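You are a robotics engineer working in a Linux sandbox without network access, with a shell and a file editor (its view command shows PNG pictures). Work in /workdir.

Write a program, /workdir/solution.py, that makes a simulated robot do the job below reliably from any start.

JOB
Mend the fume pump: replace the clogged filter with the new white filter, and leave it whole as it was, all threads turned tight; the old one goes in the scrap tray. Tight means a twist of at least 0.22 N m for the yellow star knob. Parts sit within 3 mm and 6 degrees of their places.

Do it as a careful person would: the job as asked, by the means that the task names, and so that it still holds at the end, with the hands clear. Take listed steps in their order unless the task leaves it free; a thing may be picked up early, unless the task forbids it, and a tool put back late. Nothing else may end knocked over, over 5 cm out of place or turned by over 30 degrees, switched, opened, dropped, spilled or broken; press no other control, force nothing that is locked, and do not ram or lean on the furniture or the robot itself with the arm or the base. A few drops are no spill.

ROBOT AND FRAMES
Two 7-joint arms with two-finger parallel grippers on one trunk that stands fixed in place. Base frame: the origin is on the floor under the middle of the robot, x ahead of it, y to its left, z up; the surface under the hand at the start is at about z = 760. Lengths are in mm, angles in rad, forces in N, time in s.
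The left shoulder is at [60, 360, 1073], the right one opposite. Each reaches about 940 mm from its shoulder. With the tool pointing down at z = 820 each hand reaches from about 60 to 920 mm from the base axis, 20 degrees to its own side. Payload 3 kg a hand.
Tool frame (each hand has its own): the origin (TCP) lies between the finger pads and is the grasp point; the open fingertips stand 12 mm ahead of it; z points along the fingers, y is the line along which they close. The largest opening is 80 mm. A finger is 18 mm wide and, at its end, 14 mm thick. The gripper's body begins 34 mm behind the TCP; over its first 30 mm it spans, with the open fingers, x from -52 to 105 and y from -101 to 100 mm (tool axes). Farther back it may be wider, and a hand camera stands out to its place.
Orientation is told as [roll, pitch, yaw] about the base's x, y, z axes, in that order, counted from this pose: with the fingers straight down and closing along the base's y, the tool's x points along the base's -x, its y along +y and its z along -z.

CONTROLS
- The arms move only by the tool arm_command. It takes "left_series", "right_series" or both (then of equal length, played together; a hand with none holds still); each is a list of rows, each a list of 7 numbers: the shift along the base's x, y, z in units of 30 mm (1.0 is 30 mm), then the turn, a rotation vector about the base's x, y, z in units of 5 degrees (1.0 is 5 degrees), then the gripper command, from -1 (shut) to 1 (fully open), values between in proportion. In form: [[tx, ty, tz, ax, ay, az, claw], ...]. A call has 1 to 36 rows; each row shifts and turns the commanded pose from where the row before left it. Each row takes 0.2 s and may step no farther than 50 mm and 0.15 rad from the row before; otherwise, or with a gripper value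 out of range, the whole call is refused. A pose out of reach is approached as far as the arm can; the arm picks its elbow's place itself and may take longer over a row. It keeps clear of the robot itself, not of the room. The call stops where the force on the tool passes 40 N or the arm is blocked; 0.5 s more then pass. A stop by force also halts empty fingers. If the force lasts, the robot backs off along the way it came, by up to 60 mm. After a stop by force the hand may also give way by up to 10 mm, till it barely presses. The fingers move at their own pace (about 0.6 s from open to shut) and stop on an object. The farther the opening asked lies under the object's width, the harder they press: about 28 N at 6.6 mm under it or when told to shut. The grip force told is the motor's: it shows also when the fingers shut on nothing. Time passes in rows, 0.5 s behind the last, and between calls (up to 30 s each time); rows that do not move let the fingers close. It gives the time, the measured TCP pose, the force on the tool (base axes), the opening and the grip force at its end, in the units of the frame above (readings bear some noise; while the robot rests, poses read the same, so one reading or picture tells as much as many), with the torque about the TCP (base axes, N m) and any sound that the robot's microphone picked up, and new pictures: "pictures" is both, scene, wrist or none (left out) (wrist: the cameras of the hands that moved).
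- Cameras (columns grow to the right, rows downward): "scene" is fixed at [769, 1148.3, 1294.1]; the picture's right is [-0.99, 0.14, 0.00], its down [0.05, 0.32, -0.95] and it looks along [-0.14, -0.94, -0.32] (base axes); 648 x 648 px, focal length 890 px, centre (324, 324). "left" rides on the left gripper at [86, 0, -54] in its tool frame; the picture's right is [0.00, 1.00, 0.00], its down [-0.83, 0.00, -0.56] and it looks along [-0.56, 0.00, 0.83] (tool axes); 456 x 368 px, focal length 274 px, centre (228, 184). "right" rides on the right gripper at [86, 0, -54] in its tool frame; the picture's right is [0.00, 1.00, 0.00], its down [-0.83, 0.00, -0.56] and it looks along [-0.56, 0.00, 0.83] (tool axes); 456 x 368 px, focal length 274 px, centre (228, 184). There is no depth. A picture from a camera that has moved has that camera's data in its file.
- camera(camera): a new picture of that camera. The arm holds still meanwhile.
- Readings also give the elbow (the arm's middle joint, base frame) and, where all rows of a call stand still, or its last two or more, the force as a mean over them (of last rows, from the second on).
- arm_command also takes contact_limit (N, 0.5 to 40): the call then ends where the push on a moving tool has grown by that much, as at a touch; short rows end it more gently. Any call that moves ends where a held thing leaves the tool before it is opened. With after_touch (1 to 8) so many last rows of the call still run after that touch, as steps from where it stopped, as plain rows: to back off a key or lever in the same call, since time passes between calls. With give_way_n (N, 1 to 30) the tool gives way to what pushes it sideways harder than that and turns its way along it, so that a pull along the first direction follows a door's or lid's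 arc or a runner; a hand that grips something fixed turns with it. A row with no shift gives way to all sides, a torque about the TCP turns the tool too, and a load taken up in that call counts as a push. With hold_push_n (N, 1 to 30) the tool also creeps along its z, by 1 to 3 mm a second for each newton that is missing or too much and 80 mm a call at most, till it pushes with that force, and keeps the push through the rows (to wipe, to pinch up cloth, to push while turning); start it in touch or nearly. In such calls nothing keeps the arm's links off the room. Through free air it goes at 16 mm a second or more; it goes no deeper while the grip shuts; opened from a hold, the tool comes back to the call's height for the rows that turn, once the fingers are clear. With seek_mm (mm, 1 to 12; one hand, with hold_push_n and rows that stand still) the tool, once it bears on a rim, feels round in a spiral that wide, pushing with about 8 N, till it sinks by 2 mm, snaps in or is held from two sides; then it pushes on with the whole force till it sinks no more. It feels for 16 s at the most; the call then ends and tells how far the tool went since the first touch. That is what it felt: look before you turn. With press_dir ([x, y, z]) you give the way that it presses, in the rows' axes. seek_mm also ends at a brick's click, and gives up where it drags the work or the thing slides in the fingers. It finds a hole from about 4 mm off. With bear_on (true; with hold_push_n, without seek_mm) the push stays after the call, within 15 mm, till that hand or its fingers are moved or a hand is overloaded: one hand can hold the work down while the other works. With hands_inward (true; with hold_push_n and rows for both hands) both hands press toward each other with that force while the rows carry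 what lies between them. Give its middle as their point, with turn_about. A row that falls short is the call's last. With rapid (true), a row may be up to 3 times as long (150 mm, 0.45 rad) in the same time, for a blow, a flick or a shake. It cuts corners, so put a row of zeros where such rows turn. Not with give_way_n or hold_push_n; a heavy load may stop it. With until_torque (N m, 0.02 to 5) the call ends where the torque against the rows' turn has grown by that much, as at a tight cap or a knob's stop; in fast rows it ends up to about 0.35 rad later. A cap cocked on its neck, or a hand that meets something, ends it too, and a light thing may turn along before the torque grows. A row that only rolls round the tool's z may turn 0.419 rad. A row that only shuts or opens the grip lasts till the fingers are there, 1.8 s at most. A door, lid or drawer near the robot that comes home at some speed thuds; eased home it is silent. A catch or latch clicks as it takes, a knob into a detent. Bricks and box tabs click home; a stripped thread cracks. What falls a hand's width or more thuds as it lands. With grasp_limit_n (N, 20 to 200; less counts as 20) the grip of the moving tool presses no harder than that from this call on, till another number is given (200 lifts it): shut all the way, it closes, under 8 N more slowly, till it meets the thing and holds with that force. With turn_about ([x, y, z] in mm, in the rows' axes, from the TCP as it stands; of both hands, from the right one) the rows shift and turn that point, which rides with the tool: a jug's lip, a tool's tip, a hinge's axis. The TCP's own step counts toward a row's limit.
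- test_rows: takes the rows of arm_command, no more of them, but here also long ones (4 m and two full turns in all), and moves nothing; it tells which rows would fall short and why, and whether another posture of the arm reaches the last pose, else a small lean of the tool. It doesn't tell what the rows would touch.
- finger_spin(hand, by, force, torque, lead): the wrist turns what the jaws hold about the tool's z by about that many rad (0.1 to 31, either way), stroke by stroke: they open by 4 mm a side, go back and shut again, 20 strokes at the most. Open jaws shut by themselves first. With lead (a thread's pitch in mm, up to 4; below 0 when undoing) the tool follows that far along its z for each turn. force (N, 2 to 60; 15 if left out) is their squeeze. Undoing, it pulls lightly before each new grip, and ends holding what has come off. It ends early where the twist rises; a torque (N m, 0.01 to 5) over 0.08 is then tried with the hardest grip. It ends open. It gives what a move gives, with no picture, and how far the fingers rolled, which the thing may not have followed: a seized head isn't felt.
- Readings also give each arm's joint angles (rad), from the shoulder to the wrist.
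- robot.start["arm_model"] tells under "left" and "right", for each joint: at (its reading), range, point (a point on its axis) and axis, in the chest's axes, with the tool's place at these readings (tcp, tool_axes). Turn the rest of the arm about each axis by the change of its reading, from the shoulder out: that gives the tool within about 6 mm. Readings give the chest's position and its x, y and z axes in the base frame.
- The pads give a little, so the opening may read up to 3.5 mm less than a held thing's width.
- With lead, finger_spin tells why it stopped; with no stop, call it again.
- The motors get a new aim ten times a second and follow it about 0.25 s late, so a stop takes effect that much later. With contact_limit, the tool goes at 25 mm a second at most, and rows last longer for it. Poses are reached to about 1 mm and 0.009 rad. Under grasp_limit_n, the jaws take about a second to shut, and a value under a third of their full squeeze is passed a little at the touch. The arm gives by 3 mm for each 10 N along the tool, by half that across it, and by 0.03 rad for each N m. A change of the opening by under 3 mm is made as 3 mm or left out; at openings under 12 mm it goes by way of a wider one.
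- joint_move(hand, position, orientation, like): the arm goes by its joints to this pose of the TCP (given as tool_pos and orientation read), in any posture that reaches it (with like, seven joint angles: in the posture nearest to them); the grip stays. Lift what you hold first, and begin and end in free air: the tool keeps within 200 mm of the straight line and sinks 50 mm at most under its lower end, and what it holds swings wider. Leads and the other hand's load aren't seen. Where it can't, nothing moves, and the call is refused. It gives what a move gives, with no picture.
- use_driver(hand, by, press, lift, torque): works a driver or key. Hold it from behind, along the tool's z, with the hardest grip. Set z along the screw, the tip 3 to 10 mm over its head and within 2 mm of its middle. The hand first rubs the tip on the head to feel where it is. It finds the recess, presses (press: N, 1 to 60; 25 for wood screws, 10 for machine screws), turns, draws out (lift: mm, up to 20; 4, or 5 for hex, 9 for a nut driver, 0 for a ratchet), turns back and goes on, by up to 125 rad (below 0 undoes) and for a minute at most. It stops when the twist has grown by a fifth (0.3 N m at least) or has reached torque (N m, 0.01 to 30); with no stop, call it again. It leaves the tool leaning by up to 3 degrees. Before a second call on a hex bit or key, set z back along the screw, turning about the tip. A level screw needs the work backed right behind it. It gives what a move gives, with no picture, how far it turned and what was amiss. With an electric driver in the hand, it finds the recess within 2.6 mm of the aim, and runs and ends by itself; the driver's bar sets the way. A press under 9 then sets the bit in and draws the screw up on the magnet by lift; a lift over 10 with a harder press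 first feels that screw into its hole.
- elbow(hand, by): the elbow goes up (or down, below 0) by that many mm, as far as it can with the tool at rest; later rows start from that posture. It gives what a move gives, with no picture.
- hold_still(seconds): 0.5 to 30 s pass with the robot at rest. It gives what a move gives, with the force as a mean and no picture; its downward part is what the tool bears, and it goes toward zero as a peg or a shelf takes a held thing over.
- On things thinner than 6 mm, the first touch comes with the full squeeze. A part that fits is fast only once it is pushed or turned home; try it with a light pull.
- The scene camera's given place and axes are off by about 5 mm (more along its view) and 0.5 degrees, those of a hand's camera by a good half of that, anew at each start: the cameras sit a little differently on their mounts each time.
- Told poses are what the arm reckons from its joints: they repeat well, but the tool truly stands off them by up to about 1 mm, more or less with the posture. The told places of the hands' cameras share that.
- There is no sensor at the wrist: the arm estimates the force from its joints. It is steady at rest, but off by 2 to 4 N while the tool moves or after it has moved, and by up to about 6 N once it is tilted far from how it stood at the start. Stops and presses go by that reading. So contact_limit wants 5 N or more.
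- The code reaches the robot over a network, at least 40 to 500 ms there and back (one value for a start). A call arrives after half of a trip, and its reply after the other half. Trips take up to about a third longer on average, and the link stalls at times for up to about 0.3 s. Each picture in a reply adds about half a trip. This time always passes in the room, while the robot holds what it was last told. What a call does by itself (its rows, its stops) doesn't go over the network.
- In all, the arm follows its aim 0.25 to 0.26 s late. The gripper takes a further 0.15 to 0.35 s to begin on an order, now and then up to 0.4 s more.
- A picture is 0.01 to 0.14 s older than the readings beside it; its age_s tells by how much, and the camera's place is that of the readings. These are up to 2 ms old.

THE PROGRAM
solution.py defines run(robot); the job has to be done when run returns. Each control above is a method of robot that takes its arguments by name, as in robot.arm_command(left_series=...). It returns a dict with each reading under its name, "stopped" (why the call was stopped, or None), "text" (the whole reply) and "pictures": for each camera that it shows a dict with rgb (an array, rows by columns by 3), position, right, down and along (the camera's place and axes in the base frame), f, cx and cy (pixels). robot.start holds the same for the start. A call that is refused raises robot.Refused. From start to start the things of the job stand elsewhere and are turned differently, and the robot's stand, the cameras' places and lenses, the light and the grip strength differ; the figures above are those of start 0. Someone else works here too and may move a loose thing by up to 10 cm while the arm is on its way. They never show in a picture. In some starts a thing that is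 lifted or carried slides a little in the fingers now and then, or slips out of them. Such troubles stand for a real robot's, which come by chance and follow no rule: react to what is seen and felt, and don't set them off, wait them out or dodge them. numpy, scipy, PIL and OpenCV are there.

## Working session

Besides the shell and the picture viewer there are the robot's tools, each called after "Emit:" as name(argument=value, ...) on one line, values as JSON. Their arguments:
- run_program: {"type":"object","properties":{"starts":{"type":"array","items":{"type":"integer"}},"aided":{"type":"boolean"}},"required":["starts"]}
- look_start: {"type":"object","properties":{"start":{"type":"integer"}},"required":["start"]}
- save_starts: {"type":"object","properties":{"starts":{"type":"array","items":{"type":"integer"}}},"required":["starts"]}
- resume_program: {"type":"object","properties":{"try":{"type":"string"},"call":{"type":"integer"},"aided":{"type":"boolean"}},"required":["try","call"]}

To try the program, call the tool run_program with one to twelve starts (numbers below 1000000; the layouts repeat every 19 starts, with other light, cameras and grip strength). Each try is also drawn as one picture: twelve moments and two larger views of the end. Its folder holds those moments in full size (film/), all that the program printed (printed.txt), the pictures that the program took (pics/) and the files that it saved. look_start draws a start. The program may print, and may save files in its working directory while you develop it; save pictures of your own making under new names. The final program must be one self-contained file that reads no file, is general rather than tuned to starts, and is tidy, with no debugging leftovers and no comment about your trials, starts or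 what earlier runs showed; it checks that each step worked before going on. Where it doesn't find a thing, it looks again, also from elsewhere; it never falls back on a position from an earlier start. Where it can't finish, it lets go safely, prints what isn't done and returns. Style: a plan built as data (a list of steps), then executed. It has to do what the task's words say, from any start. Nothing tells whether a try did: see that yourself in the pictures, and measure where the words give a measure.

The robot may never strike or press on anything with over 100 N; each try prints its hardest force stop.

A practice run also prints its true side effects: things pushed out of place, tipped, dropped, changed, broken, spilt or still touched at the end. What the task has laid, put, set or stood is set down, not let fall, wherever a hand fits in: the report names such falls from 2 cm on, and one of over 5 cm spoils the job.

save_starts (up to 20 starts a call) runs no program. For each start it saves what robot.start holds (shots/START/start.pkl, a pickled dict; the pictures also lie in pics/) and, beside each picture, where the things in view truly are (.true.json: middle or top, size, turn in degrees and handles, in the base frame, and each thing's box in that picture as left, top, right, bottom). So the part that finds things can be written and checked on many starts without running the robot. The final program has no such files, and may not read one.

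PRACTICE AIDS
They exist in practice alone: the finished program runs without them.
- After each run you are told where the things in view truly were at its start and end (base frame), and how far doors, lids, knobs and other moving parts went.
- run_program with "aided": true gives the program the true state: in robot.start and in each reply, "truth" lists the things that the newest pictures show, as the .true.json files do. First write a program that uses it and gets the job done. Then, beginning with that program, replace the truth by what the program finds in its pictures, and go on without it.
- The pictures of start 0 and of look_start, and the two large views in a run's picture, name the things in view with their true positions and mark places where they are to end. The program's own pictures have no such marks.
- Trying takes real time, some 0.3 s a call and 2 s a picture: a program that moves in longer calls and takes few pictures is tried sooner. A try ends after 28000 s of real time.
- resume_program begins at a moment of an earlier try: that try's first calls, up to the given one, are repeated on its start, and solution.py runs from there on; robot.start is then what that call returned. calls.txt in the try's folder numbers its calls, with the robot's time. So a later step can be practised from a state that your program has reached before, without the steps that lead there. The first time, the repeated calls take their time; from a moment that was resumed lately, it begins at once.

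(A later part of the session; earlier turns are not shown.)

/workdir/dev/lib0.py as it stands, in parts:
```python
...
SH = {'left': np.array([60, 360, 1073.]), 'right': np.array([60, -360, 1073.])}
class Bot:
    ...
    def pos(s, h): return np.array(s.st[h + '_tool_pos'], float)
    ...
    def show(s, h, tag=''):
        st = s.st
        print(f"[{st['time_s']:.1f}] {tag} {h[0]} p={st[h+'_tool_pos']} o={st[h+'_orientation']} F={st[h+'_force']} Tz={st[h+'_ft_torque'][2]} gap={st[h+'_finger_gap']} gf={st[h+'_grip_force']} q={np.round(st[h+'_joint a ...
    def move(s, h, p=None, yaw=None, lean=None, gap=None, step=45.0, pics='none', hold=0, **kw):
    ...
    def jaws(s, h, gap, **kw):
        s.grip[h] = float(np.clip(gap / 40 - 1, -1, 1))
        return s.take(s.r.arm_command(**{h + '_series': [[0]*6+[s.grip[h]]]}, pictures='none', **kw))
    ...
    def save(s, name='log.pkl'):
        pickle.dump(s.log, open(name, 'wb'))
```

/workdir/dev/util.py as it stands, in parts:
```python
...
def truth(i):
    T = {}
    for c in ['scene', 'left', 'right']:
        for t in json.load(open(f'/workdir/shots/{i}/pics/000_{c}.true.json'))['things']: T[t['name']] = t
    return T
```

View /workdir/tmp/z1.png

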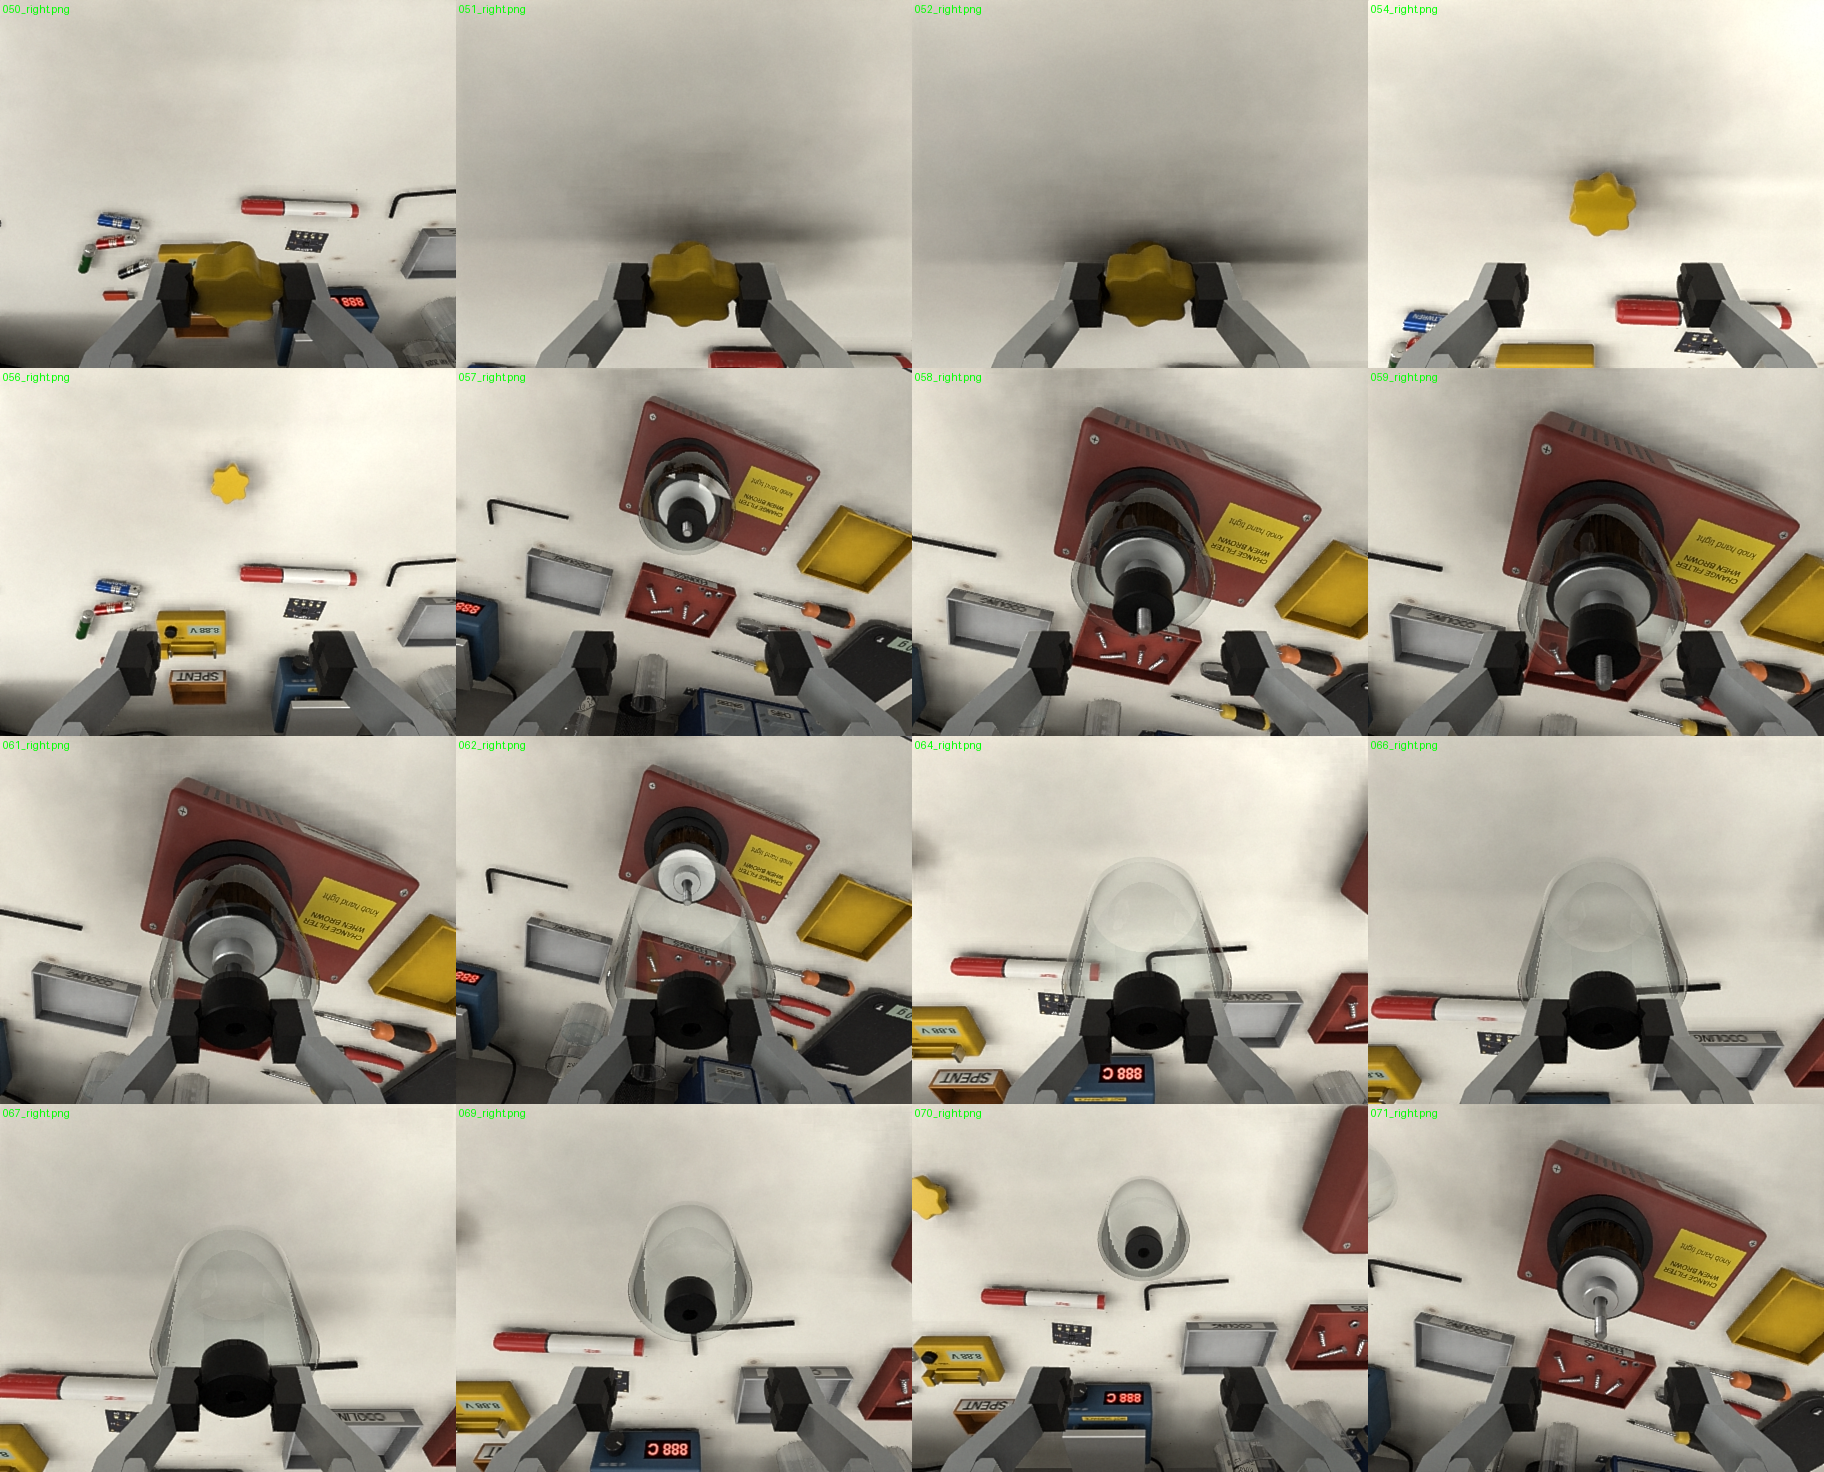

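View /workdir/tmp/z2.png

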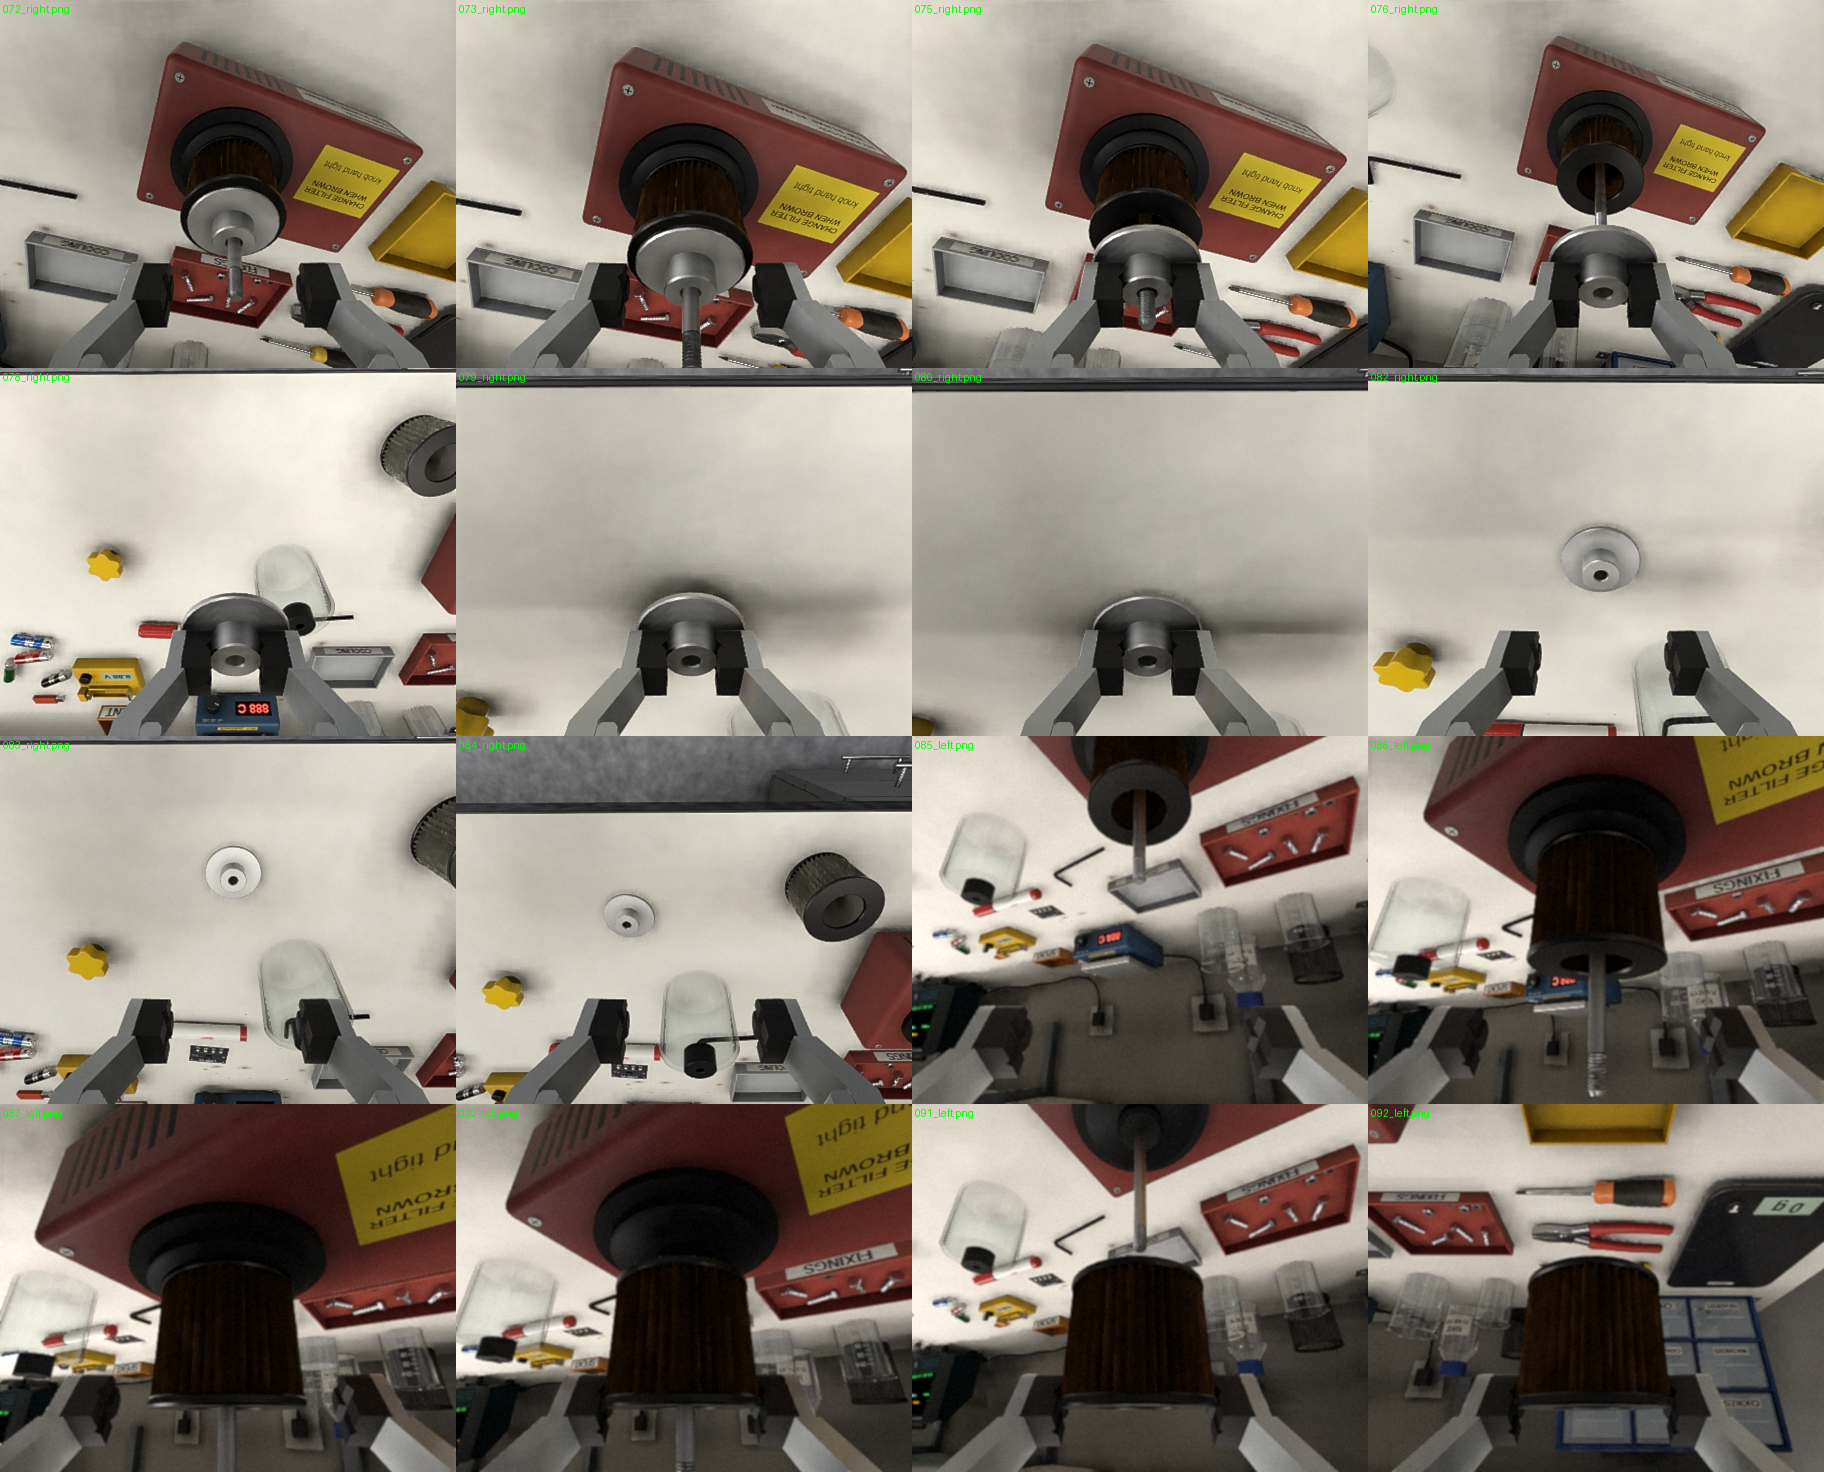

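View /workdir/tmp/z3.png

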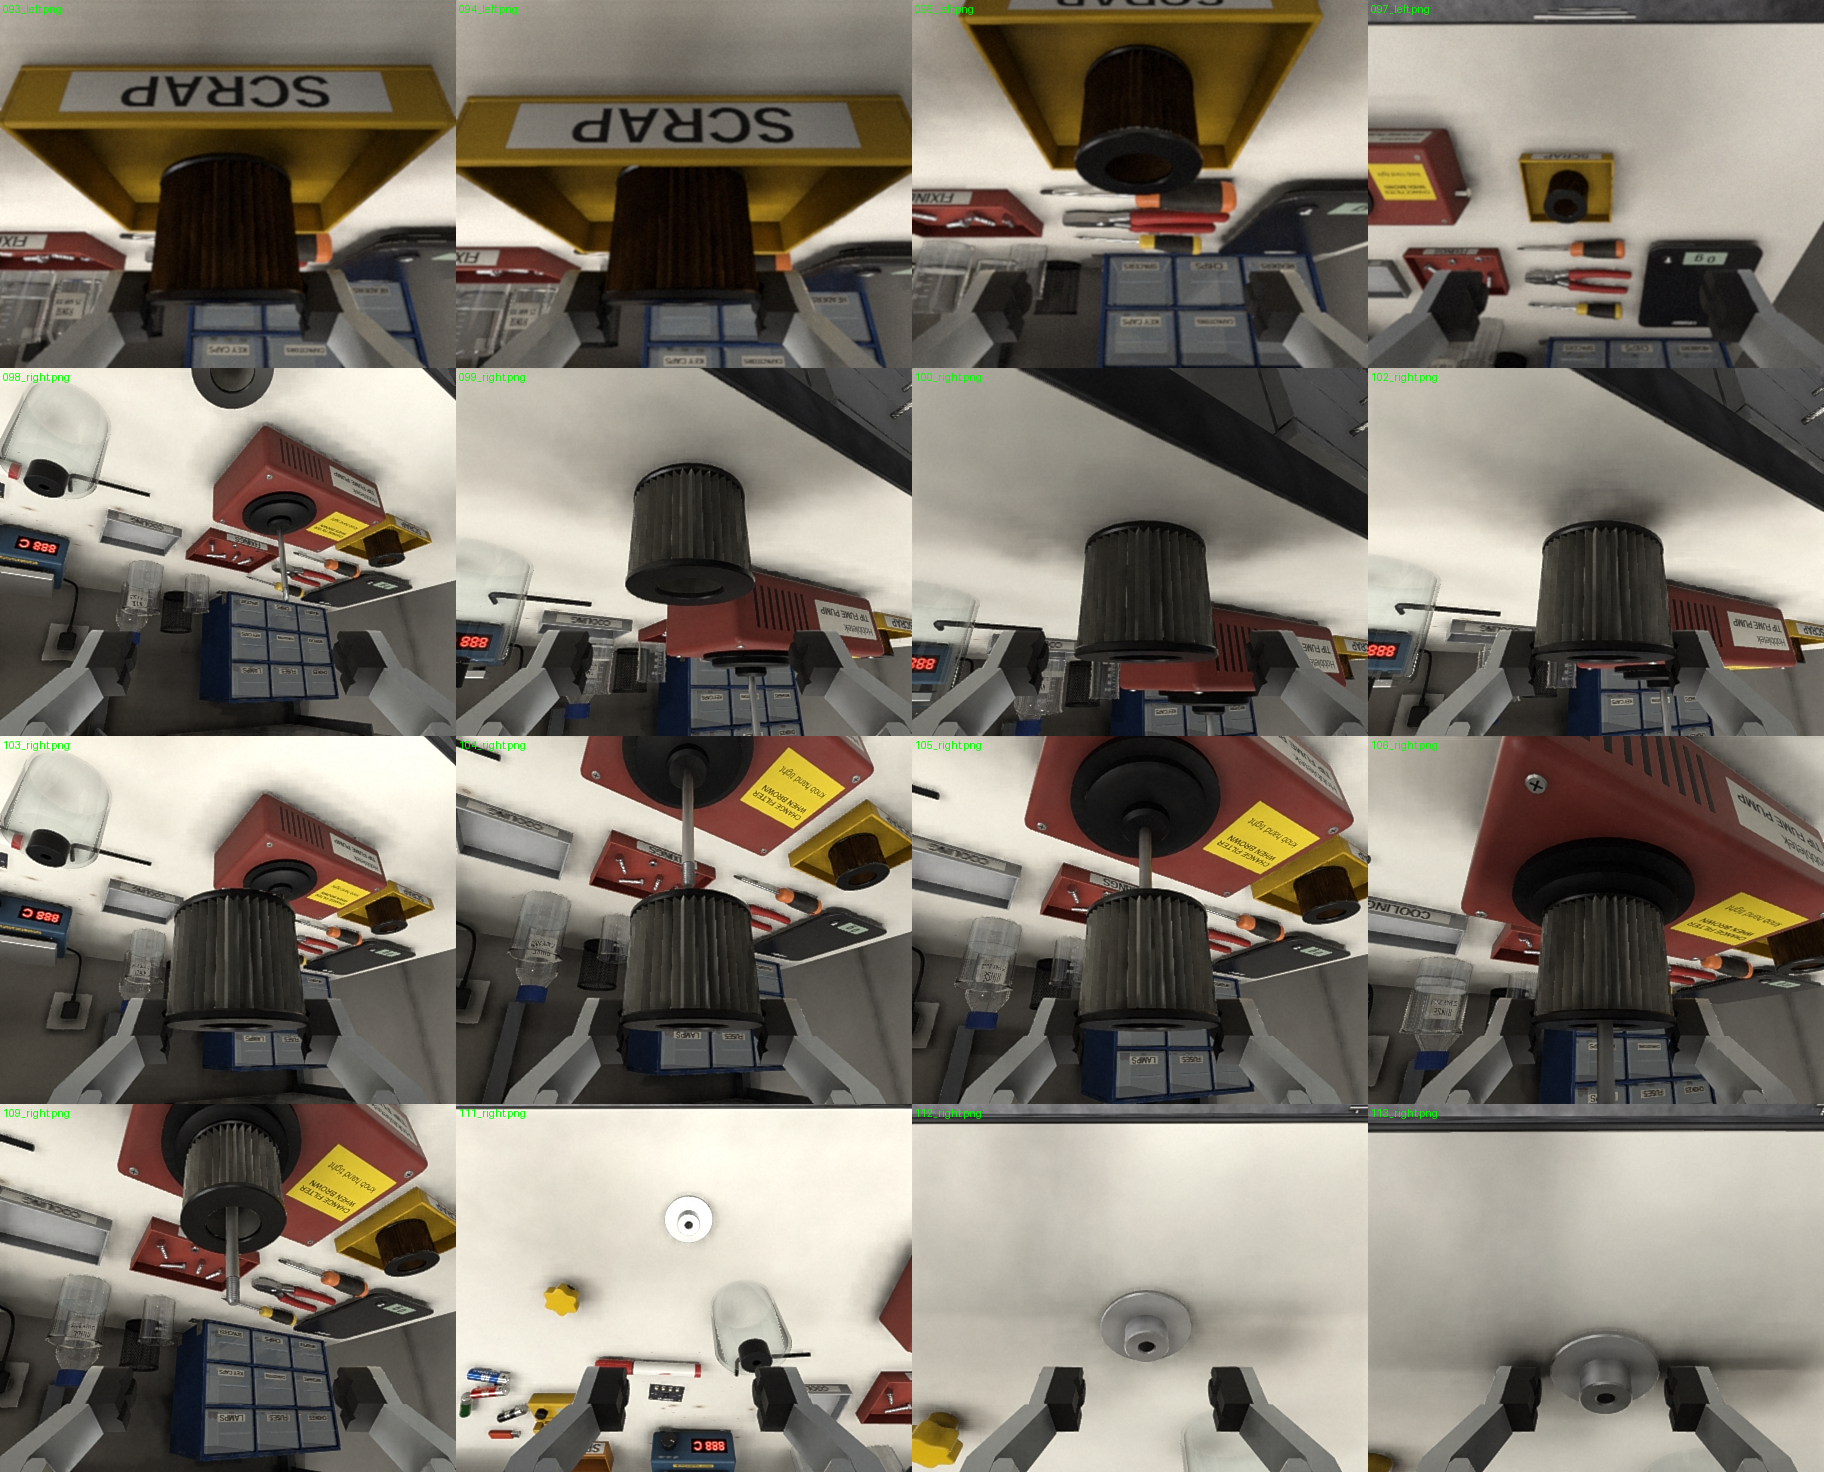

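```bash
cd /workdir; cat > dev/e4.py <<'EOF'
KNOB, COVER, DISC, OLD, NEW = 'yellow star knob', 'clear cover', 'clamp disc', 'clogged filter', 'white filter'
def run(robot):
    b = Bot(robot)
    try: go(b, robot)
    finally: b.save()
def go(b, robot):
    def at(xy, z): return np.array([xy[0], xy[1], z], float)
    P = np.array(b.truth[KNOB]['centre'])[:2]
    def short(h, tag):
        t = b.truth[NEW]
        print(f"[{b.st['time_s']:.1f}] {tag} p={b.st[h+'_tool_pos']} gap={b.st[h+'_finger_gap']} rel={np.round(np.array(t['centre'])-b.pos(h),1).tolist()} c={t['centre']} tilt={t['tilt']} {b.last['stopped'] or ''} {b.last['text'].split('chest axes')[1].split(']]')[1].strip()}")
    b.move('left', (520, 300, 1060), -20, 0, pics='wrist')
    h = 'right'
    b.move(h, (560, -100, 1090), 0, 0, pics='wrist'); short(h, 'survey')
    d = P - SH[h][:2]; u = d / np.linalg.norm(d); az = np.degrees(np.arctan2(u[1], u[0]))
    for back, z, yaw in ((45, 1010, az), (45, 975, az + 90), (45, 975, az + 180)):
        b.move(h, at(P - back*u, z), yaw, 0, pics='wrist'); b.show(h, 'cal')
    N = np.array(b.truth[NEW]['centre'])[:2]
    b.move(h, at(N - [20, 20], 975), 20, 0, pics='wrist'); short(h, 'look')
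    for i in range(3):
        N = np.array(b.truth[NEW]['centre'])[:2]
        b.move(h, at(N - [30, 0], 880), 0, 10, pics='wrist'); short(h, 'near')
        for j in range(2):
            N = np.array(b.truth[NEW]['centre'])[:2]
            b.move(h, at(N, 835), 0, 30, pics='wrist'); short(h, 'close')
            if np.linalg.norm(N - b.truth[NEW]['centre'][:2]) < 2: break
        if b.truth[NEW]['tilt'] > 20 and b.truth[NEW]['tilt'] < 160: return
        b.move(h, at(N, 806), 0, 30, step=10, pics='wrist'); short(h, 'at')
        b.jaws(h, 0)
        ok = True
        for p in (at(N, 836), at(N, 960), at((P[0] - 40, P[1] - 330), 960), at((P[0] - 20, P[1] - 200), 830)):
            r = b.move(h, p, 0, 30, step=30, pics='wrist'); short(h, 'carry')
            if r['stopped'] or b.st[h + '_finger_gap'] < 40: ok = False; break
        if ok:
            b.move(h, at(b.pos(h), 795), 0, 30, step=4, contact_limit=6, pics='wrist'); short(h, 'set')
        b.jaws(h, 80)
        if not ok:
            b.move(h, at(b.pos(h), 980), 0, 0, pics='both'); short(h, 'lost')
EOF
cat dev/lib0.py dev/e4.py > solution.py; python3 -c "import ast;ast.parse(open('solution.py').read())"
```

```text
(no output)
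```

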